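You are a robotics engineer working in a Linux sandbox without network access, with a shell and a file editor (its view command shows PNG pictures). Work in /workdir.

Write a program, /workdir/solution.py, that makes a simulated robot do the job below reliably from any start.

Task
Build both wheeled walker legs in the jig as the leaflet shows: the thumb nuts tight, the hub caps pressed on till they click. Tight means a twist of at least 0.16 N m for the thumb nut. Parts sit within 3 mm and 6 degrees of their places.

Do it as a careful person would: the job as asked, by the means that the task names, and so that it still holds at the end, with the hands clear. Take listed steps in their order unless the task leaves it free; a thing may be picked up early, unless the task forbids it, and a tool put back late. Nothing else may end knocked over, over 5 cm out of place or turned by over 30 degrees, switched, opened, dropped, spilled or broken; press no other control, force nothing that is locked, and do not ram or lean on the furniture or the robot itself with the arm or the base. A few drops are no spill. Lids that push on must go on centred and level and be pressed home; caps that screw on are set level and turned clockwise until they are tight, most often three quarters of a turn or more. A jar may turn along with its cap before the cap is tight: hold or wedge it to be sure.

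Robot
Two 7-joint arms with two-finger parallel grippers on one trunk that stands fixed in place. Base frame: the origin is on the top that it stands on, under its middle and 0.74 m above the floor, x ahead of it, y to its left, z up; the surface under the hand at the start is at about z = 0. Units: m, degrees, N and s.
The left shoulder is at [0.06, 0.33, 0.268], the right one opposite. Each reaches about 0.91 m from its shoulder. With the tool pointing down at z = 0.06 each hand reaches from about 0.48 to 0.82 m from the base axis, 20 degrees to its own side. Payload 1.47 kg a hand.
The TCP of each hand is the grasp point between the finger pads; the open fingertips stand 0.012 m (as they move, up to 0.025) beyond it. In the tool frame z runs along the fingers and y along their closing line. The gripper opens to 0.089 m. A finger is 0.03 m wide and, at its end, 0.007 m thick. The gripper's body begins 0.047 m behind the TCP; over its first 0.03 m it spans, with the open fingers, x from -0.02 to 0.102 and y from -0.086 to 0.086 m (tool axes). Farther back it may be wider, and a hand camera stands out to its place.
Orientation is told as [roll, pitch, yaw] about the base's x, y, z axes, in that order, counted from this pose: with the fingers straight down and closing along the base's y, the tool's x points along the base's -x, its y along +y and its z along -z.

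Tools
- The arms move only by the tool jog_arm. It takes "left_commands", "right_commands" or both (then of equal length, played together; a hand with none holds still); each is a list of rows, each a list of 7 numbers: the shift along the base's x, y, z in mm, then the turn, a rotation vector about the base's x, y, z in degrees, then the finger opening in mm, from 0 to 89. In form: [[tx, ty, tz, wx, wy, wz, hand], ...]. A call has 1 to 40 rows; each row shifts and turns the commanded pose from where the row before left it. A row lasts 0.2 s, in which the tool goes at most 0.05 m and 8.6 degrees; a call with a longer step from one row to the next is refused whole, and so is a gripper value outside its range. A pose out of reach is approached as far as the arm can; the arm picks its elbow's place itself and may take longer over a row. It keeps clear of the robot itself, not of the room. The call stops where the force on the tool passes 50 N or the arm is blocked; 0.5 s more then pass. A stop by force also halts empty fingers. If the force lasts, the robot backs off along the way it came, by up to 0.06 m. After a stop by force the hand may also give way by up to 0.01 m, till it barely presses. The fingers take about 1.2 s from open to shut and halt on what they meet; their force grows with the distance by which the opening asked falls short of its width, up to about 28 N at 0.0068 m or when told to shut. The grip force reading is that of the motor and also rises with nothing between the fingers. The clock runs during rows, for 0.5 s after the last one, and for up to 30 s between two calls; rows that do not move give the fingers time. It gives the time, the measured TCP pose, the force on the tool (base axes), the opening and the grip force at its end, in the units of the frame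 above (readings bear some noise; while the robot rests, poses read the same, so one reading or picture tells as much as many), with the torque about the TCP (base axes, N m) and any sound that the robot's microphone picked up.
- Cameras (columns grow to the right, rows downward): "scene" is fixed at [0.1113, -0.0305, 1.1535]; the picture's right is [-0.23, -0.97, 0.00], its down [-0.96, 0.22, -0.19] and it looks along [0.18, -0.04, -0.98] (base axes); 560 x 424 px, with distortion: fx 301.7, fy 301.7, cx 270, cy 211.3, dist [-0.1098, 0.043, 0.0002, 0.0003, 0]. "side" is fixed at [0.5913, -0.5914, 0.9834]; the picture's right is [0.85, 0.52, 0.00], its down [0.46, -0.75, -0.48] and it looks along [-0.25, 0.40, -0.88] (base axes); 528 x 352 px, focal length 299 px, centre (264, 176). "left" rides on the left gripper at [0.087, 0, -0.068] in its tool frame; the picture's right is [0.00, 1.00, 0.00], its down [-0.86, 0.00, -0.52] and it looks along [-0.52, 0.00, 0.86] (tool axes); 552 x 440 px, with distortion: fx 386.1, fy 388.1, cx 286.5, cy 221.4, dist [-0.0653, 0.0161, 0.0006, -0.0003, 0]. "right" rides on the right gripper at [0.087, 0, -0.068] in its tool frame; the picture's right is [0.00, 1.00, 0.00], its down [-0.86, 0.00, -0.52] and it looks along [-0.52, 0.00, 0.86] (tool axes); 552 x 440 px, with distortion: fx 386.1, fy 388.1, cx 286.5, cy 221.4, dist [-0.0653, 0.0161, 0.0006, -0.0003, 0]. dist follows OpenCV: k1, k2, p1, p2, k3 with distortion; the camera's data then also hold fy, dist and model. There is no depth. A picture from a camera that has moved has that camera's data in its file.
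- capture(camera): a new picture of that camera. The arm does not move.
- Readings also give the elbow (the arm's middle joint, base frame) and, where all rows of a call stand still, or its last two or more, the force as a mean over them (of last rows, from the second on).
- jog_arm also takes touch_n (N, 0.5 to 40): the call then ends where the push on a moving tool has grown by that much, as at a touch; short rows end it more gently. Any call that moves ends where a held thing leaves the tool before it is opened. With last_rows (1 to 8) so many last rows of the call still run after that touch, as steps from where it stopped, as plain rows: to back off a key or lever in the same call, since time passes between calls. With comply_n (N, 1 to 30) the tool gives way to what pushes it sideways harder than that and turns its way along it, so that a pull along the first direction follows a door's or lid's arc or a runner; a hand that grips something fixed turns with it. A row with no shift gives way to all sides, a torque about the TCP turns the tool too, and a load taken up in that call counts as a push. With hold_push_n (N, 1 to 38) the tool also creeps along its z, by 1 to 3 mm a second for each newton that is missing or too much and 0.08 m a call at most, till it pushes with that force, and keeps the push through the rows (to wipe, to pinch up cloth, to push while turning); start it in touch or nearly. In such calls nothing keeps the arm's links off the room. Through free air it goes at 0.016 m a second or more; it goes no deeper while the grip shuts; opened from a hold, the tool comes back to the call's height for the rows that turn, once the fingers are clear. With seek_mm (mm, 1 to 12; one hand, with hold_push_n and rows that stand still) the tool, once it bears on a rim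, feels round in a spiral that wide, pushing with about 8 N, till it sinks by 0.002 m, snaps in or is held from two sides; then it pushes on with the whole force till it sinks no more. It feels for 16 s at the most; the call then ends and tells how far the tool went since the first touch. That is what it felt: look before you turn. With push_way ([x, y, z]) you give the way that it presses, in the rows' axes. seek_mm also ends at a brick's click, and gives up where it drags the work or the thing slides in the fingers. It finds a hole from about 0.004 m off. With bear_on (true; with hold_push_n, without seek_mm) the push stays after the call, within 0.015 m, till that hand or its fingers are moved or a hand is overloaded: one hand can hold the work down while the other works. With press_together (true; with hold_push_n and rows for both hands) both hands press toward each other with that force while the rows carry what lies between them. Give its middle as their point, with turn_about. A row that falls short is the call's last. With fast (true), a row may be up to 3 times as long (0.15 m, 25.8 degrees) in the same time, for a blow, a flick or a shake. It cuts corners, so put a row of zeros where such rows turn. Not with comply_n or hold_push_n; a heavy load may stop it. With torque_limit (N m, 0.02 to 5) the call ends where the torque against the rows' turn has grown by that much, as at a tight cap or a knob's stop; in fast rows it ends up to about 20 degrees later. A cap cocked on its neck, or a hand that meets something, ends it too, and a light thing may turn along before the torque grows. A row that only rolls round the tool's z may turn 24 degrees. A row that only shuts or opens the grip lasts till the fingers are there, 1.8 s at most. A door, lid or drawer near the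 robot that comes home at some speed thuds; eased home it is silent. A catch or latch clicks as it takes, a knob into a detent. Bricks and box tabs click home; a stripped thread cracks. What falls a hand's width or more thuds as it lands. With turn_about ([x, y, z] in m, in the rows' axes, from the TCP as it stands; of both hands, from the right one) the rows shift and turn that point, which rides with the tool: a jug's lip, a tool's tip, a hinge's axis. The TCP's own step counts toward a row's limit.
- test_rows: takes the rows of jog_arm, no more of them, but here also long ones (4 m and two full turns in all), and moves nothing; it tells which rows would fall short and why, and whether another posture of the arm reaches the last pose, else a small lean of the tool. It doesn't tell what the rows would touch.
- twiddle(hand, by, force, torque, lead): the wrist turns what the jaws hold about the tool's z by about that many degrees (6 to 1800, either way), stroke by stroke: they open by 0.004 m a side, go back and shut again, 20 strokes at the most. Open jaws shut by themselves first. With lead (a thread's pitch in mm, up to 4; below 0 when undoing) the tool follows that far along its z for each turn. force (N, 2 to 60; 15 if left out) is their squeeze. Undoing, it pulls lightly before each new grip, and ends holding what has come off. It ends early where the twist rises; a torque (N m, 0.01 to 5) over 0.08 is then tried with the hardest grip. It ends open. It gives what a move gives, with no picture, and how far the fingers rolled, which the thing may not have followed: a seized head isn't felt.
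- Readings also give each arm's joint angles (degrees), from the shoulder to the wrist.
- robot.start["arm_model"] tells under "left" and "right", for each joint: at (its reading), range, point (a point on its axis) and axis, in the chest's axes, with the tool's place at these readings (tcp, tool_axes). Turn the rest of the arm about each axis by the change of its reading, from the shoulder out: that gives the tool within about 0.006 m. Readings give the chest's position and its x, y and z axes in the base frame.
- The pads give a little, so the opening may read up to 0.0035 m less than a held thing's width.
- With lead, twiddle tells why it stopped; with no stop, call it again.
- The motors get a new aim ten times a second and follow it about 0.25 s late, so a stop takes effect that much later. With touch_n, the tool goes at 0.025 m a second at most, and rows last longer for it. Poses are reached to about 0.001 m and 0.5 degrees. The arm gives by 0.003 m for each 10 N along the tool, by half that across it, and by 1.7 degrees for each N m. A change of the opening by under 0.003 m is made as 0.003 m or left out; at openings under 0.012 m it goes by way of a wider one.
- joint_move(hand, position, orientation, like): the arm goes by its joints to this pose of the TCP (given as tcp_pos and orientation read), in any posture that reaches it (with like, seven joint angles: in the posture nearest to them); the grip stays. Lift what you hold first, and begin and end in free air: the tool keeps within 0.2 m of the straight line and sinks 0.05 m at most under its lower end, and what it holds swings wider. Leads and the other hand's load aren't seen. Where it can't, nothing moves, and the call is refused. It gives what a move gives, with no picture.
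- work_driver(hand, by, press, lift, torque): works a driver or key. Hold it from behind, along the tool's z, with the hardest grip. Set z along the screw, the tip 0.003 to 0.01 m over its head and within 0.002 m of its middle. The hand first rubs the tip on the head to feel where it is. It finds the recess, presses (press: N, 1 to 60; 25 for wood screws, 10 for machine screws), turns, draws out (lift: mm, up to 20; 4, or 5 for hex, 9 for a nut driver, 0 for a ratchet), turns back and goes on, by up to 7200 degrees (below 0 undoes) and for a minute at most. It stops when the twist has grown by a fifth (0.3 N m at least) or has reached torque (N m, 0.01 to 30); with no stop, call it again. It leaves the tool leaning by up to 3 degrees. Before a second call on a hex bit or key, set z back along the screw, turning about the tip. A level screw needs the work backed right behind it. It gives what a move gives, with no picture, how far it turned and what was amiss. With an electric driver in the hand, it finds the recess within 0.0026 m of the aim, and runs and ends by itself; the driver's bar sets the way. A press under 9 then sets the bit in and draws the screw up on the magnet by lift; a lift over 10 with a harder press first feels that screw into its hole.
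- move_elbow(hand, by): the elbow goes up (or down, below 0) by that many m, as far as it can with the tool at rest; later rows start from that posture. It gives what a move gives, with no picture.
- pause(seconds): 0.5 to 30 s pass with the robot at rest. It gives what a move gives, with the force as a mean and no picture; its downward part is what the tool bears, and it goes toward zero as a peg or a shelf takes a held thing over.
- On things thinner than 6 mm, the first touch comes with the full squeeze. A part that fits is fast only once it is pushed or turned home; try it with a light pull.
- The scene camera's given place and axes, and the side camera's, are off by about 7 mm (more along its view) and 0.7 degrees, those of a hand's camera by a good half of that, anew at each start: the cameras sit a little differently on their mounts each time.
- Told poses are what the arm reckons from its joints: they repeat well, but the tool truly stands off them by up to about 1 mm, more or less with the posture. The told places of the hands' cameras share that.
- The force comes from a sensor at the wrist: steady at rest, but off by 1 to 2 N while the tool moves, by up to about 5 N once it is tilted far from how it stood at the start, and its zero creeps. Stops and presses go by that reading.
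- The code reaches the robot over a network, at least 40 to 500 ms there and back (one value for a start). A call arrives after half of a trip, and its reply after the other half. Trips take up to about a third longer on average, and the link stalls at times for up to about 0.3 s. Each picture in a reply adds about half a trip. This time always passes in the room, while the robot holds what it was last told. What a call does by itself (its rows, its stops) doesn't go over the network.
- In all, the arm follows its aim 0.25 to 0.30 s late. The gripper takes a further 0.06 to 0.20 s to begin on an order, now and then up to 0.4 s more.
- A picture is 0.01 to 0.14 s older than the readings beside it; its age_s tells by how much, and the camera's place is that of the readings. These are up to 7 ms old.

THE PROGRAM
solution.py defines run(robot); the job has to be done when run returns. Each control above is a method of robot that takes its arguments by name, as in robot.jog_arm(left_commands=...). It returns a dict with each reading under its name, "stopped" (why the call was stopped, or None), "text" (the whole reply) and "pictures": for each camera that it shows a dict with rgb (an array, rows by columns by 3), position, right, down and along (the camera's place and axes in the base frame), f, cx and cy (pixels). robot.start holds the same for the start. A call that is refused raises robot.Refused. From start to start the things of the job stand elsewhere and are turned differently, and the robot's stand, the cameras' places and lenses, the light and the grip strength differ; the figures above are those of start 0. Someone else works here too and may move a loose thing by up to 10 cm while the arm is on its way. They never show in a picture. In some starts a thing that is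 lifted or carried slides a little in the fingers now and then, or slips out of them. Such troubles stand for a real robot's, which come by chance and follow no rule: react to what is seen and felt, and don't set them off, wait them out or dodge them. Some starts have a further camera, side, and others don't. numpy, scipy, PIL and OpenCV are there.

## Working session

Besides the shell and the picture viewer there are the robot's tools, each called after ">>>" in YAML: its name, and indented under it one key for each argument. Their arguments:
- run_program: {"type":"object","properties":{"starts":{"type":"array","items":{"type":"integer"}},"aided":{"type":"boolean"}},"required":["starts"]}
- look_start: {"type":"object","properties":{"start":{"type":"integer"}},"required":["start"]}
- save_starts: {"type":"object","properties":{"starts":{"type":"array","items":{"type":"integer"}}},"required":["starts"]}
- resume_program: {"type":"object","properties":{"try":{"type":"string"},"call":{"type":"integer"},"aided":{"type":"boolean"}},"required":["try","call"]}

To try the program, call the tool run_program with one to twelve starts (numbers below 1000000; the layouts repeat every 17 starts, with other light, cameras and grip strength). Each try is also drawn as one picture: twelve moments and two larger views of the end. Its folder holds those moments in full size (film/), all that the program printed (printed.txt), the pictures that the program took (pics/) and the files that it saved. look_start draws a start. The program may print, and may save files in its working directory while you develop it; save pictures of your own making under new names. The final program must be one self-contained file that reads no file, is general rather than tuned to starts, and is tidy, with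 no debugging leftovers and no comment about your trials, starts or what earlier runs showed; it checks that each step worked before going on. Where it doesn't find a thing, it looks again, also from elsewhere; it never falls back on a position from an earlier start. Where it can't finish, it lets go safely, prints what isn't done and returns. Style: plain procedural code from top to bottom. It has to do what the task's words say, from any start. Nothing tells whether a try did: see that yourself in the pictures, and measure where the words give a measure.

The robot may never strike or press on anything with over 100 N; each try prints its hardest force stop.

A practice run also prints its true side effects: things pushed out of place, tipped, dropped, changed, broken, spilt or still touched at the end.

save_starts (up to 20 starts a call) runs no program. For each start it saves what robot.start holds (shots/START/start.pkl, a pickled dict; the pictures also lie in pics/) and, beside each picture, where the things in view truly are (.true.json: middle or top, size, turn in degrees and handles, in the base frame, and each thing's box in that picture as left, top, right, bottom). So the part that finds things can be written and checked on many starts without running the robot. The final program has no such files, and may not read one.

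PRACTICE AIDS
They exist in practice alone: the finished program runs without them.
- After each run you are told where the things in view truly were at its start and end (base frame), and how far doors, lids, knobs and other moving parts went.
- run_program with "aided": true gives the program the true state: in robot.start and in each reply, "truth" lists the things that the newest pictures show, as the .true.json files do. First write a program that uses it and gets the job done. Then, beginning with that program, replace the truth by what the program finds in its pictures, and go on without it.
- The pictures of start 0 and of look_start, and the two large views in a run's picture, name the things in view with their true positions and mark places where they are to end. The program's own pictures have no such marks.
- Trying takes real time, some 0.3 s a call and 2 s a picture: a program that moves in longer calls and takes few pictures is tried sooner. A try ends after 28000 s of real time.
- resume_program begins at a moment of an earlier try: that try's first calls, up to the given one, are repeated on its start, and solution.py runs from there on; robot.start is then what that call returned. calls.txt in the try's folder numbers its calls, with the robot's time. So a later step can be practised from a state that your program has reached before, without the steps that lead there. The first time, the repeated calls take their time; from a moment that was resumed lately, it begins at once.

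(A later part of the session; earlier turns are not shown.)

```bash
cd /workdir; wc -l src/*.py; grep -n "^def " src/f_search.py src/e_job.py
```

```text
   102 src/a_head.py
   452 src/b_arm.py
   210 src/c_vision.py
   351 src/d_find.py
   814 src/e_job.py
   152 src/f_search.py
    29 src/x_drop.py
    22 src/x_exp.py
    84 src/x_exp2.py
    77 src/x_exp3.py
    40 src/x_exp4.py
    30 src/x_nut.py
    34 src/x_test.py
   102 src/z_dev.py
  2499 total
src/f_search.py:10:def lying_leg_probes():
src/f_search.py:45:def without_known(view, kind):
src/f_search.py:53:def sin_cos(degrees):
src/f_search.py:57:def lean_of(axes):
src/f_search.py:61:def underside(kind, lean):
src/f_search.py:67:def fit_fallen(views, kind, middle, axes):
src/f_search.py:90:def attitudes(guess):
src/f_search.py:99:def make_out(views, kind, p):
src/f_search.py:113:def views_of(p, height):
src/f_search.py:128:def search(kind, near):
src/e_job.py:12:def others(thing):
src/e_job.py:16:def axle_of(pocket):
src/e_job.py:21:def on_axle(thing):
src/e_job.py:27:def roomy(poses, opening, things, least=0.0015):
src/e_job.py:37:def grasp_poses(thing, tilts):
src/e_job.py:53:def grip_on(thing, hand, p, R):
src/e_job.py:58:def plain_grip(thing, hand):
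src/e_job.py:62:def plan_holding(grip, hand, opening, poses, **options):
src/e_job.py:71:def plan_grasp(thing, among, hand, tilts=(0,)):
src/e_job.py:84:def within_reach(thing, among, hands=HANDS):
src/e_job.py:88:def carrying(grip, foot, yaw):
src/e_job.py:94:def foot_of(grip):
src/e_job.py:98:def fit_held(view, grip):
src/e_job.py:114:def squeeze(hand, kind):
src/e_job.py:118:def let_go(hand, kind):
src/e_job.py:123:def lift(hand):
src/e_job.py:129:def descend(hand, p, R, step, force):
src/e_job.py:137:def take(plan):
src/e_job.py:192:def has_slid(view, grip):
src/e_job.py:199:def plan_carry(grip, places, among, **options):
src/e_job.py:209:def plan_fitting(grip, pocket, seat):
src/e_job.py:225:def wheels_to_come():
src/e_job.py:229:def free_round(thing, among):
src/e_job.py:236:def elbow_room(p):
src/e_job.py:242:def put_aside(grip, hands=HANDS, room=0.0):
src/e_job.py:276:def shaded(thing, wheel):
src/e_job.py:287:def corner_depth(offset, depth, tilt):
src/e_job.py:293:def righting(fallen, R, at, final, drop, penalty):
src/e_job.py:302:def leg_rightings(leg):
src/e_job.py:317:def rim_grips(kind, lean, tilt):
src/e_job.py:329:def round_rightings(fallen):
src/e_job.py:352:def plan_righting(fallen):
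src/e_job.py:367:def pick_up(fallen):
src/e_job.py:397:def standing(fallen):
src/e_job.py:411:def recover(kind, near):
src/e_job.py:430:def give_up_grip():
src/e_job.py:442:def clicked():
src/e_job.py:446:def press(hand, p, R, least, most):
src/e_job.py:468:def roll_room(hand, way, most, p):
src/e_job.py:481:def wring_down(hand, p):
src/e_job.py:496:def press_home(hand, thing, R):
src/e_job.py:510:def in_place(hand, thing):
src/e_job.py:527:def lay_leg(grip, pocket, seat):
src/e_job.py:555:def find_axle(views, pocket):
src/e_job.py:568:def over_axle(grip, pocket, seat):
src/e_job.py:593:def twist_on(hand):
src/e_job.py:597:def wind_back(hand, p, most):
src/e_job.py:604:def tighten(hand, p):
src/e_job.py:619:def screw_down(hand, p):
src/e_job.py:638:def enter(grip, pocket, seat):
src/e_job.py:657:def thread(grip, pocket, seat):
src/e_job.py:693:def next_plan(kind, seat, pocket):
src/e_job.py:728:def bring(grip, pocket, seat):
src/e_job.py:741:def start_afresh():
src/e_job.py:745:def build_step(kind, seat, pocket):
src/e_job.py:763:def get_ready():
src/e_job.py:780:def clear_away():
src/e_job.py:799:def run(robot):
```

```bash
cd /workdir; cat src/f_search.py
```

```text
# ---------------------------------------------------------------- finding a part that has fallen

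SLATE = np.array([-1.0, 0, 0.5])
TUBE = circle(0.0127, 0, 24)[:, [2, 0, 1]] + UP * 0.014
REVERSIBLE = ("spacer", "bearing")


def lying_leg_probes():
    ends = [((x, s * 0.004), (x, s * 0.030)) for x in (-0.125, -0.105, 0.118, 0.127) for s in (-1, 1)]
    ends += [((x, 0), (beyond, 0)) for x, beyond in ((-0.125, -0.149), (-0.105, -0.081), (0.12, 0.096), (0.125, 0.149))]
    tube = [((x, 0), (x, s * 0.0125), WHITE / 0.4) for x in np.linspace(-0.08, 0.095, 5) for s in (-1, 1)]
    return [(a, b, SLATE / 0.4) for a, b in ends] + tube


# Like PROBES, for a part that may lie any way.
PATCHES = {
    "leg": (0.014, np.arange(0, 360, 2), lying_leg_probes()),
    "wheel": (0.018, [0], ring_probes(0.030, 0.056, -BRIGHT, 0.6, 24)),
    "cap": (0.013, [0], ring_probes(0.010, 0.036, BLUE, 0.6)),
    "nut": (0.006, [0], ring_probes(0.006, 0.020, YELLOW, 0.5)),
    "bearing": (0.0035, [0], ring_probes(0.004, 0.017, PINK, 0.08)),
    "spacer": (0.006, [0], ring_probes(0.003, 0.014, WHITE, 0.6)),
}

# Like LOOKS, for a part that may lie any way, and with whether a shape shows only from above (1) or from below (-1).
FORMS = {
    "leg": [(box(-0.135, -0.095, -0.016, 0.016, 0, 0.028), SLATE, 0),
            (box(0.110, 0.135, -0.014, 0.014, 0, 0.028), SLATE, 0),
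            (np.vstack([TUBE + [x, 0, 0] for x in (-0.095, 0.11)]), None, 0),
            (lathe((0.004, 0.028), (0.004, AXLE_TOP))[::3] + [AXLE_X, 0, 0], None, 0)]
    + [(corners, tint, 1) for corners, tint in LOOKS["leg"]],
    "spacer": [(*LOOKS["spacer"][0], 0)]
    + [(corners * [1, 1, side > 0], tint, side) for corners, tint in LOOKS["spacer"][1:] for side in (1, -1)],
    "bearing": [(lathe((0.011, 0), (0.011, 0.007)), None, 0)]
    + [(corners * [1, 1, side > 0], tint, side) for corners, tint in LOOKS["bearing"] for side in (1, -1)],
    "wheel": [(corners, tint, 1) for corners, tint in LOOKS["wheel"]],
    "nut": [(LOOKS["nut"][0][0], None, 0), (*LOOKS["nut"][1], 1),
            (circle(0.0041, 0), -BRIGHT, -1), (circle(0.008, 0), None, -1)],
    "cap": [(*LOOKS["cap"][0], 0), (circle(0.0195, 0.0014), -BRIGHT, -1)],
}


def without_known(view, kind):
    """The view with the known things hidden that could be taken for a part of this kind."""
    alike = [thing for thing in world.things
             if thing.kind == kind or not (thing.built or thing.kind in ("leg", "wheel", "board"))]
    shapes = [np.vstack([rim_of(thing), rim_of(thing) - UP * PARTS[thing.kind].height]) for thing in alike]
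    return SimpleNamespace(**{**vars(view), "clear": view.clear * mask(view, shapes)})


def sin_cos(degrees):
    return np.sin(np.radians(degrees)), np.cos(np.radians(degrees))


def lean_of(axes):
    return np.degrees(np.arccos(np.clip(axes[2, 2], -1, 1)))


def underside(kind, lean):
    """How far a leaning part reaches below its middle."""
    s, c = sin_cos(lean)
    return PARTS[kind].radius * abs(s) + PARTS[kind].height / 2 * abs(c)


def fit_fallen(views, kind, middle, axes):
    """A part fitted to the views in place and attitude; its proof grows with the outlines that are found."""
    centre, flat = UP * PARTS[kind].height / 2, kind != "leg" and abs(axes[2, 2]) == 1
    for reaches in ((10, 6, 4), (3, 2, 2)):
        facing = [(view.p - middle) @ axes[:, 2] / np.linalg.norm(view.p - middle) for view in views]
        shapes = [(view, corners - centre, tint) for view, cosine in zip(views, facing)
                  for corners, tint, side in FORMS[kind] if side == 0 or side * cosine > 0.25]
        if not shapes:
            return Thing(proof=0)

        def scene(x):
            turned = turn(x[3:]) @ axes
            return [(view, corners @ turned.T + x[:3], tint) for view, corners, tint in shapes]

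        x, seen, found = fit(scene, [*middle, 0, 0, 0], [0.005] * 3 + [1e-6 if flat else 0.2] * 3, reaches)
        middle, axes = x[:3], turn(x[3:]) @ axes
    sizes = np.sqrt([np.ptp(corners, axis=0).sum() for _, corners, _ in shapes])
    afloat = middle[2] - underside(kind, lean_of(axes)) - support(middle)
    likely = 1.15 + 0.25 * np.exp(-(afloat / 0.002) ** 2) if flat else 1.0
    return Thing(kind=kind, middle=middle - UP * 0.5 * afloat * (abs(afloat) < 0.003), axes=axes,
                 proof=likely * (seen * sizes / sizes[0]) @ (found - 0.35))


def attitudes(guess):
    """Ways in which a part may lie, to start fitting from."""
    if guess.kind == "leg":
        return [spin(guess.yaw + yaw) @ turn([roll, 0, 0]) for yaw in (0, 180) for roll in np.arange(-3, 4) * 0.55]
    leans = (25,) if guess.kind == "wheel" else (40, 80) if guess.kind in REVERSIBLE else (45, 90, 135)
    flat = [np.eye(3)] + [DOWN] * (guess.kind in ("nut", "cap"))
    return flat + [tool_axes(yaw, lean) @ DOWN for lean in leans for yaw in range(0, 360, 45)]


def make_out(views, kind, p):
    """How a part lies near a place, if the views show one there."""
    reach, feet = (0.09, np.arange(5) * 0.012) if kind == "leg" else (0.035, np.arange(28) * 0.004)
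    guesses = []
    for signs in [PATCHES] + [PROBES] * (kind != "leg"):
        spotted = [guess for foot in feet
                   for guess in spot(views, kind, foot, 0.3, (p[:2] - reach, p[:2] + reach), signs)[:1]]
        guesses += sorted(spotted, key=lambda guess: -guess.score)[:2]
    fits = [fit_fallen(views, kind, guess.p + UP * PARTS[kind].height / 2, axes)
            for guess in guesses for axes in attitudes(guess)]
    log("make_out", kind, mm(p), [view.n for view in views], [round(guess.score, 2) for guess in guesses], told(fits))
    return max((fitted for fitted in fits if fitted.proof > 1.2), key=lambda fitted: fitted.proof, default=None)


def views_of(p, height):
    """Views of a place from three sides."""
    views, hands = [], HANDS
    for side in (0, 120, 240):
        poses = [(at_height(p, height) + tool_axes(side + more) @ [0.3 * height + back, aside, 0],
                  tool_axes(side + more), abs(more) / 20 + 25 * abs(back) + 25 * abs(aside))
                 for more in range(-50, 51, 10) for back in (-0.06, 0, 0.07) for aside in (-0.07, 0, 0.07)]
        plan = best_plan(hands, poses)
        if plan and travel(plan):
            hands = [plan.hand]
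            set_fingers(plan.hand, 0.089)
            views.append(look(plan.hand))
    return views


def search(kind, near):
    """How a part lies, or None: it is sought near a place first, and then wherever a picture hints at one."""
    views, tried, hints = [], [], [(1.0, near)]
    further = survey([kind], views, near)
    while len(tried) < 14:
        hints = [(score, p) for score, p in hints if all(apart(p, other) > 0.025 for other in tried)]
        score, p = max(hints, key=lambda hint: hint[0], default=(0, None))
        if score > 0.8 - 0.015 * len(views):
            tried.append(p)
            fresh = views_of(p, 0.29 if kind == "leg" else HOVER)
            views += fresh
        elif view := next(further, None):
            fresh, p = [view], None
        else:
            break
        for view in fresh:
            notice(view, but=kind)
        fresh = [without_known(view, kind) for view in fresh]
        if p is not None and len(fresh) > 1 and (fallen := make_out(fresh, kind, p)):
            return fallen
        for view, signs in product(fresh, [PATCHES] * (kind != "bearing") + [PROBES] * (kind in REVERSIBLE)):
            hints += [(guess.score - 0.3 * apart(guess.p, near), guess.p)
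                      for guess in spot([view], kind, 0.006, 0.4, signs=signs)
                      if on_table(guess.p) and not behind_leaflet(view, guess.p)]
    return None
```

```bash
cd /workdir; cat src/e_job.py | sed -n 1,440p
```

```text
# ---------------------------------------------------------------- taking a part

SPARE = 0.013
STRADDLE = 0.013
TIGHT = 0.19
ROLLING = {"nut": 180, "bearing": 60}
STARTED = {"spacer": 0.004, "bearing": 0.004, "wheel": 0.008, "nut": 0.0015, "cap": 0.008}
TILTS = (20, 30, 40, 50)
TILT_RANGE = (-32, 56)


def others(thing):
    return [other for other in world.things if other is not thing]


def axle_of(pocket):
    stack = world.stacks[pocket]
    return on_thing(stack[0], (AXLE_X, 0, 0)) if stack else on_thing(world.jig, (AXLE_X, pocket, 0))


def on_axle(thing):
    """Whether a part sits on the axle whose turn it is. Pulling it off there could lift the leg out of the jig."""
    pocket = min(world.stacks, key=lambda pocket: len(world.stacks[pocket]))
    return thing.kind != "leg" and thing.p[2] > 0.03 and apart(thing.p, axle_of(pocket)) < 0.003


def roomy(poses, opening, things, least=0.0015):
    """The poses at which the hand and its camera's view are clear of the things, with a penalty where only just."""
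    if not poses:
        return []
    balls = np.vstack([gripper_balls(opening), WRIST_BALLS, chain(CAMERA_AT, (0.025, 0, -0.005), 0.008)])
    gaps = table_gap(np.array([balls[:, :3] @ R.T + p for p, R, _ in poses]), balls[:, 3], footprints(things))
    return [(p, R, penalty + 4 * max(1 - gap / 0.014, 0) ** 2) for (p, R, penalty), gap in zip(poses, gaps)
            if gap > least]


def grasp_poses(thing, tilts):
    """Tool poses to take a thing with: a leg across its tube with the camera away from the axle, others any way."""
    part = PARTS[thing.kind]
    if thing.kind == "leg":
        ways = [(on_thing(thing, (x, 0, 0)), thing.yaw + 180, tilt, 60 * abs(x + 0.01) + tilt / 10)
                for x in np.arange(-0.06, 0.045, 0.01) for tilt in tilts]
    else:
        ways = [(thing.p, yaw, tilt, tilt / 10) for yaw in range(0, 360, 10) for tilt in tilts]
    poses = []
    for foot, yaw, tilt, penalty in ways:
        R = tool_axes(yaw, tilt)
        tips = foot + UP * (part.hold + 0.007 * np.sin(np.radians(tilt))) + R[:, 0] * 0.008 * (tilt > 0)
        poses.append((tips - R[:, 2] * tip_depth(part.width), R, penalty))
    return poses


def grip_on(thing, hand, p, R):
    """Where a thing lies in the tool frame when it is taken at a pose."""
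    return SimpleNamespace(hand=hand, thing=thing, at=R.T @ (thing.p - p), axes=R.T @ spin(thing.yaw))


def plain_grip(thing, hand):
    return grip_on(thing, hand, *min(grasp_poses(thing, (0,)), key=lambda pose: pose[2])[:2])


def plan_holding(grip, hand, opening, poses, **options):
    """The best posture for one of the poses, as if the hand had this grip and opening."""
    kept = world.opening, world.grip
    world.opening, world.grip = {**world.opening, hand: opening}, grip
    plan = choose_posture(hand, poses, top=HOVER, **options) if poses else None
    world.opening, world.grip = kept
    return plan


def plan_grasp(thing, among, hand, tilts=(0,)):
    """The best posture for a hand to take a thing from among others, with the fingers closer in where it is tight."""
    if apart(thing.p, SHOULDER[hand]) < 0.72:
        for spare in (SPARE, 0.008, 0.0045):
            opening = PARTS[thing.kind].width + spare
            poses = roomy(grasp_poses(thing, tilts), opening, among)
            plan = poses and plan_holding(grip_on(thing, hand, *poses[len(poses) // 2][:2]), hand, opening, poses)
            if plan:
                plan.thing, plan.opening, plan.cost = thing, opening, plan.cost + 400 * (SPARE - spare)
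                return plan
    return None


def within_reach(thing, among, hands=HANDS):
    return any(plan_grasp(thing, among, hand) for hand in sorted(hands, key=lambda h: apart(thing.p, SHOULDER[h])))


def carrying(grip, foot, yaw):
    """The tool's pose with the held part standing upright at a place."""
    R = spin(yaw) @ grip.axes.T
    return foot - R @ grip.at, R


def foot_of(grip):
    return tcp(grip.hand) + axes_of(grip.hand) @ grip.at


def fit_held(view, grip):
    """The grip with the part where the picture shows it between the fingers.

    Only a leg is long enough to show in one picture how deep and how level it is held.
    """
    def scene(x):
        at, axes = grip.at + x[:3], turn([0, x[3], x[4]]) @ grip.axes
        return [(view, (corners @ axes.T + at) @ view.tool_R.T + view.tool_p, tint)
                for corners, tint in LOOKS[grip.thing.kind]]

    spread = (0.004, 0.002, 0.004, 0.05, 0.01) if grip.thing.kind == "leg" else (0.004, 0.0005, 1e-6, 1e-6, 1e-6)
    x, seen, found = fit(scene, np.zeros(5), spread, (16, 10, 6, 3, 2, 2))
    return SimpleNamespace(**{**vars(grip), "at": grip.at + x[:3], "axes": turn([0, x[3], 0]) @ grip.axes,
                              "match": seen @ found / max(seen.sum(), 1e-6)})


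def squeeze(hand, kind):
    set_fingers(hand, PARTS[kind].width - 0.008)


def let_go(hand, kind):
    world.grip = None
    set_fingers(hand, PARTS[kind].width + SPARE)


def lift(hand):
    rises = [0.002, 0.004, 0.006, 0.010]
    rest = max(HOVER - tcp(hand)[2] - sum(rises), 0.001)
    jog(hand, [(UP * step, STILL) for step in rises + [rest / 6] * 6])


def descend(hand, p, R, step, force):
    """Goes down to a pose and corrects the way on it; tells whether it got there without meeting anything."""
    for share in (0.4, 1.0):
        if glide(hand, at_height(p, tcp(hand)[2] + share * (p[2] - tcp(hand)[2])), R, step=step, touch_n=force):
            return False
    return np.linalg.norm(tcp(hand) - p) < 0.0025


def take(plan):
    """Goes to a thing, looks at it closely and lifts it; tells whether it did, or has to plan anew."""
    hand, R, kind, part = plan.hand, plan.R, plan.thing.kind, PARTS[plan.thing.kind]
    grip, expected = grip_on(plan.thing, hand, plan.p, R), new_thing(kind, plan.thing.p, plan.thing.yaw)
    set_fingers(hand, 0.089)
    if not travel(plan):
        log("no way")
        return False
    high = look(hand)
    notice(high)
    thing = grip.thing = min(loose(kind), key=lambda other: apart(other.p, expected.p), default=None)
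    if thing is None or apart(thing.p, expected.p) > 0.006 or abs(wrap(thing.yaw - expected.yaw)) > 4:
        log("moved", thing and vars(thing))
        return False
    p, R = carrying(grip, thing.p, thing.yaw)
    world.opening[hand] = plan.opening
    if (not roomy([(p, R, 0)], plan.opening, others(thing), least=-0.0005)
            or glide(hand, p + UP * (part.height + 0.010), R, step=0.005, touch_n=8)):
        log("no room")
        return False
    low = look(hand, close=True)
    near = refine([low], thing, reaches=(14, 8, 4, 2.5, 2))
    both = refine([high, low], near, rise_spread=0.0005)
    log(kind, hand, "high", mm(thing.p), round(thing.yaw, 2), "low", mm(near.p - thing.p), f"m{near.match:.2f} s{near.seen:.2f}", "both", mm(both.p - thing.p), f"m{both.match:.2f}", true_of(thing))
    if not still_there(low, near):
        forget(thing)
        return False
    if apart(near.p, thing.p) > 0.003:
        thing.p, thing.yaw = near.p, near.yaw
        return False
    p, R = carrying(grip, both.p, both.yaw)
    if not descend(hand, p, R, 0.003, 4):
        log("blocked", mm(tcp(hand) - p))
        world.barred[hand].append(plan.joints)
        return False
    squeeze(hand, kind)
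    if not holds(hand, kind):
        log("bad width", width_of(hand))
        let_go(hand, kind)
        return False
    view = look(hand, close=True)
    grip.at = view.tool_R.T @ (both.p - view.tool_p) * [1, 0, 1]
    grip.first = fit_held(view, grip)
    log("gripped", width_of(hand), world.now[hand + "_finger_force"], "at", mm(grip.at), "seen", mm(grip.first.at - grip.at), round(grip.first.match, 2))
    if grip.first.match < 0.3:
        let_go(hand, kind)
        return False
    grip.at += (grip.first.at - grip.at) * [0.5, 0.5, 0]
    world.things.remove(thing)
    world.grip = grip
    if not on_axle(thing):
        lift(hand)
    return True


def has_slid(view, grip):
    """Whether the held part is no longer where it was when it was gripped."""
    now = fit_held(view, grip)
    log("   held", mm(now.at - grip.first.at), round(now.match, 2))
    return now.match < 0.3 or np.linalg.norm(now.at - grip.first.at) > 0.001


def plan_carry(grip, places, among, **options):
    """The best posture to set the held part down in, at one of the places (foot, yaw, penalty)."""
    opening = PARTS[grip.thing.kind].width + SPARE
    poses = roomy([(*carrying(grip, foot, yaw), penalty) for foot, yaw, penalty in places], opening, among)
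    plan = plan_holding(grip, grip.hand, opening, poses, **options)
    if plan:
        plan.foot, plan.yaw = plan.p + plan.R @ grip.at, np.degrees(np.arctan2(*(plan.R @ grip.axes)[1::-1, 0]))
    return plan


def plan_fitting(grip, pocket, seat):
    """The best posture to bring the held part to its seat in."""
    kind = grip.thing.kind
    if kind == "leg":
        return plan_carry(grip, [(on_thing(world.jig, (0, pocket, seat)), world.jig.yaw, 0)], others(grip.thing))
    beside = [other for other in others(grip.thing) if other not in world.stacks[pocket][1:]]
    for backing, penalty in ((0.062, 0), (0.028, 6)):
        places = [(at_height(axle_of(pocket), seat), yaw, penalty) for yaw in range(0, 360, 10)]
        plan = plan_carry(grip, places, beside, rolling=ROLLING.get(kind, 0), backing=backing)
        if plan:
            return plan
    return None


# ---------------------------------------------------------------- making room

def wheels_to_come():
    return [new_thing("wheel", at_height(axle_of(pocket), dict(STEPS)["wheel"])) for pocket in world.stacks]


def free_round(thing, among):
    """The gap between a thing and other things as seen from above; none if it is not well on the table."""
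    balls = part_balls(thing.kind)
    centres = on_thing(thing, balls[:, :3]) * [1, 1, 0]
    return table_gap(centres[None], balls[:, 3], footprints(among))[0] * on_table(centres, 0.055).all()


def elbow_room(p):
    """How far a place on the table is from the walls, the leaflet, the mast and the arms' feet."""
    feet = min(apart(p, SHOULDER[hand]) for hand in HANDS) - 0.1
    return min(feet, room_gap((p + UP * 0.1)[None, None], np.zeros(1))[0])


def put_aside(grip, hands=HANDS, room=0.0):
    """Sets the held part down on a free place, with so much room if it can, for one of these hands to take it."""
    hand, kind = grip.hand, grip.thing.kind
    grid = np.dstack([*np.mgrid[-0.3:0.31:0.03, -0.51:0.52:0.03], np.zeros((21, 35))]).reshape(-1, 3) + world.jig.p
    grid = grid[on_table(grid, 0.055) & (grid[:, 0] > 0.16)]
    for _ in range(10):
        among, places = world.things + wheels_to_come(), []
        for p in grid:
            penalty = 4 * apart(p, tcp(hand)) + 16 * sum((apart(p, SHOULDER[h]) - 0.45) ** 2 for h in {hand, *hands})
            penalty += 70 * max(room - elbow_room(p), 0)
            for yaws in np.arange(0, 360, 20).reshape(18 if kind == "leg" else 1, -1):
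                gap = free_round(new_thing(kind, p, yaws[0]), among)
                places += [(p, yaw, penalty + 4 * max(1 - gap / 0.07, 0)) for yaw in yaws if gap > 0.02]
        plan = plan_carry(grip, sorted(places, key=lambda place: place[2])[:450], among)
        if plan is None:
            break
        thing = new_thing(kind, at_height(plan.foot, 0), plan.yaw)
        grid = grid[np.linalg.norm(grid - thing.p, axis=1) > 0.05]
        if not within_reach(thing, among, hands) or not travel(plan):
            continue
        notice(look(hand), but=kind)
        if free_round(thing, world.things) < 0.015:
            continue
        if lower(hand, plan.p[2] + 0.02, 0.005, 4):
            lower(hand, plan.p[2] - 0.012, 0.001, 3)
        log("put aside", kind, mm(thing.p), "foot", mm(foot_of(grip)))
        if foot_of(grip)[2] < 0.03:
            let_go(hand, kind)
            world.things.append(thing)
            glide(hand, tcp(hand) - axes_of(hand)[:, 2] * 0.025, step=0.008)
            return rise(hand)
    raise Stuck(f"there is no free place to set a {kind} down")


def shaded(thing, wheel):
    """Whether a thing could no longer be taken once a wheel hangs on its axle."""
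    if apart(thing.p, wheel.p) > 0.2:
        return False
    among = [other for other in others(thing) if other.built or other.kind != "wheel"]
    return (apart(thing.p, wheel.p) < PARTS["wheel"].radius + PARTS[thing.kind].radius + 0.016
            or not within_reach(thing, among + [wheel]))


# ---------------------------------------------------------------- standing a fallen part up

def corner_depth(offset, depth, tilt):
    """How far a fingertip's corner reaches below a point so far off the tip's middle and so deep in the grip."""
    s, c = sin_cos(tilt)
    return depth * c + 0.015 * abs(s) + offset * s


def righting(fallen, R, at, final, drop, penalty):
    """A way to take a fallen part with the tool's axes R and its middle at a place between the fingertips.

    The grip counts as upright when the tool has the final axes, and its foot as so far below the middle.
    """
    at = at + UP * tip_depth(PARTS[fallen.kind].width)
    return SimpleNamespace(p=fallen.middle - R @ at, R=R, penalty=penalty, at=at - final[2] * drop, axes=final.T)


def leg_rightings(leg):
    """Ways to take a fallen leg across its tube, and to roll it about that towards upright."""
    x, y, z = leg.axes[:, 0]
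    level = spin(np.degrees(np.arctan2(y, x))) @ turn([0, -np.arcsin(z), 0])
    roll = np.degrees(np.arctan2(-level[:, 1] @ leg.axes[:, 2], level[:, 2] @ leg.axes[:, 2]))
    for first in {np.clip(roll, -most, most) for most in (0, 10, 20)}:
        last = np.clip(first - roll, -45, 45)
        left = roll - first + last
        R, final = (turn(np.radians([lean, 0, 0])) @ tool_axes(180) for lean in (first, last))
        deepest = np.interp(max(abs(first), abs(last) / 2), [0, 20], [0.009, 0.004])
        for along, depth in product(np.arange(-0.06, 0.045, 0.01), {deepest, 0.004}):
            yield righting(leg, level @ R, np.array([-along, 0, -depth]), final, underside("leg", left),
                           60 * abs(along + 0.01) + abs(left) / 4 + abs(last) / 25 + 400 * (deepest - depth))


def rim_grips(kind, lean, tilt):
    """The offsets and depths at which tilted fingertips that stay off the table hold a leaning part, and by how much."""
    part, (s, c) = PARTS[kind], sin_cos(lean - tilt)
    rim = np.linspace(0.003 * (kind == "nut"), part.height, 20) - part.height / 2
    for offset in [0] if kind == "wheel" else np.arange(-3, 4) * 0.004:
        depth = min(part.height / 2 - part.hold + 0.002 * abs(s),
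                    (underside(kind, lean) - 0.0015 - corner_depth(offset, 0, tilt)) / sin_cos(tilt)[1])
        held = np.ptp(rim) * np.mean((depth + rim * c > 0.0015) & (np.abs(offset - rim * s) < 0.0135))
        if held > 0.0032:
            yield offset, depth, held


def round_rightings(fallen):
    """Ways to take a fallen round part across its rim, and to tilt it about the closing line towards upright.

    A part that is left leaning by under 42 degrees drops upright, and one left on its side needs a further turn.
    """
    kind, (x, y, z), (least, most) = fallen.kind, fallen.axes[:, 2], TILT_RANGE
    heading, lean = np.degrees(np.arctan2(y, x)), lean_of(fallen.axes)
    sides = [(heading + 90 * (1 - sign) + off, sign * lean, abs(off) / 3) for sign in (1, -1) for off in (-12, 0, 12)]
    if abs(z) > 0.995:
        sides = [(yaw, sign * lean, 0) for sign in (1, -1) for yaw in range(0, 360, 20)]
    for yaw, lean, askew in sides:
        tilts = [np.clip(lean, least, most)] if kind == "wheel" else range(least, most + 1, 8)
        for tilt, aim in product(tilts, (0, 180, -180) if kind in REVERSIBLE else (0,)):
            last = np.clip(tilt - lean + aim, least, most)
            left = lean - aim - tilt + last
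            penalty = np.interp(abs(left), [0, 15, 42, 46, 80, 100, 108], [0, 0.4, 7, 28, 22, 22, 30])
            for offset, depth, held in rim_grips(kind, lean, tilt):
                fall = max(corner_depth(offset, depth, last) + 0.001 - underside(kind, left), 0)
                more = 400 * fall + 600 * max(0.009 - held, 0) + 30 * abs(offset) + (abs(tilt) + abs(last)) / 40
                yield righting(fallen, tool_axes(yaw, tilt), np.array([offset, 0, -depth]), tool_axes(0, last),
                               underside(kind, left) + fall, penalty + askew + more)


def plan_righting(fallen):
    """The best posture to take a fallen part in, with the way of taking it."""
    ways = leg_rightings(fallen) if fallen.kind == "leg" else round_rightings(fallen)
    ways, plans = sorted(ways, key=lambda way: way.penalty), []
    for spare in (SPARE, 0.006):
        opening = PARTS[fallen.kind].width + spare
        poses = roomy([(way.p, way.R, way.penalty) for way in ways], opening, world.things, least=0.0005)
        for hand, most in product(HANDS, (len(poses) // 20 + 3, len(poses) // 4 + 3, len(poses))):
            if plan := plan_holding(None, hand, opening, poses[:most]):
                plan.opening, plan.cost = opening, plan.cost + 400 * (SPARE - spare)
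                plan.way = next(way for way in ways if (way.p == plan.p).all() and (way.R == plan.R).all())
                plans.append(plan)
    return cheapest(plans)


def pick_up(fallen):
    """Takes a fallen part so that setting it down turns it towards upright; tells whether it did."""
    for _ in range(4):
        plan = plan_righting(fallen)
        log("pick up", plan and (plan.hand, round(plan.cost, 1), plan.opening, mm(plan.p), np.round(plan.R[2], 2)))
        if plan is None:
            raise Stuck(f"a fallen {fallen.kind} lies where no hand can take it")
        set_fingers(plan.hand, plan.opening)
        if travel(plan):
            break
    else:
        return False
    hand, way, kind = plan.hand, plan.way, fallen.kind
    for back, step in ((0.035, 0.005), (0.012, 0.003), (0.0, 0.001)):
        if glide(hand, way.p - way.R[:, 2] * back, way.R, step=step, touch_n=4):
            break
    log("   at it", mm(tcp(hand) - way.p), force_on(hand), "final", np.round(way.axes[:, 2], 2), mm(way.at))
    if np.linalg.norm(tcp(hand) - way.p) < 0.004:
        squeeze(hand, kind)
        log("   width", width_of(hand))
        if holds(hand, kind):
            world.grip = SimpleNamespace(hand=hand, thing=new_thing(kind, fallen.middle), at=way.at, axes=way.axes)
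            lift(hand)
            return True
        let_go(hand, kind)
    glide(hand, way.p - way.R[:, 2] * 0.035, step=0.008)
    rise(hand)
    return False


def standing(fallen):
    """The fallen part as a thing on the table, on a peg or on its axle, if it stands upright there."""
    kind, lean = fallen.kind, lean_of(fallen.axes)
    lean = min(lean, 180 - lean) if kind in REVERSIBLE else lean
    yaw = np.degrees(np.arctan2(*fallen.axes[1::-1, 0])) if kind == "leg" else 0.0
    thing = new_thing(kind, fallen.middle - UP * PARTS[kind].height / 2, yaw)
    if lean < 15 and on_axle(thing):
        return thing
    for level in (0.0, PEG_SEAT) if kind in REVERSIBLE else (0.0,):
        if lean < 4.5 and abs(thing.p[2] - level) < 0.004 and not over_jig(thing.p):
            return new_thing(kind, at_height(thing.p, level), yaw)
    return None


def recover(kind, near):
    """Finds a part that has got away and, turn by turn, brings it to stand upright."""
    for _ in range(9):
        fallen = search(kind, near)
        if fallen is None:
            raise Stuck(f"a {kind} cannot be found")
        if thing := standing(fallen):
            world.things.append(thing)
            return
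        near = fallen.middle
        try:
            if pick_up(fallen):
                put_aside(world.grip, room=0.2)
                near = world.things.pop().p
        except Dropped:
            near = give_up_grip()
    raise Stuck(f"a fallen {kind} cannot be stood up")


def give_up_grip():
    """Opens and raises the hand that has lost its part; gives where it was."""
    hand, kind = world.grip.hand, world.grip.thing.kind
    place = foot_of(world.grip)
    log("DROPPED", kind, mm(place))
    let_go(hand, kind)
    rise(hand)
    return place


# ---------------------------------------------------------------- putting a part in its place
```

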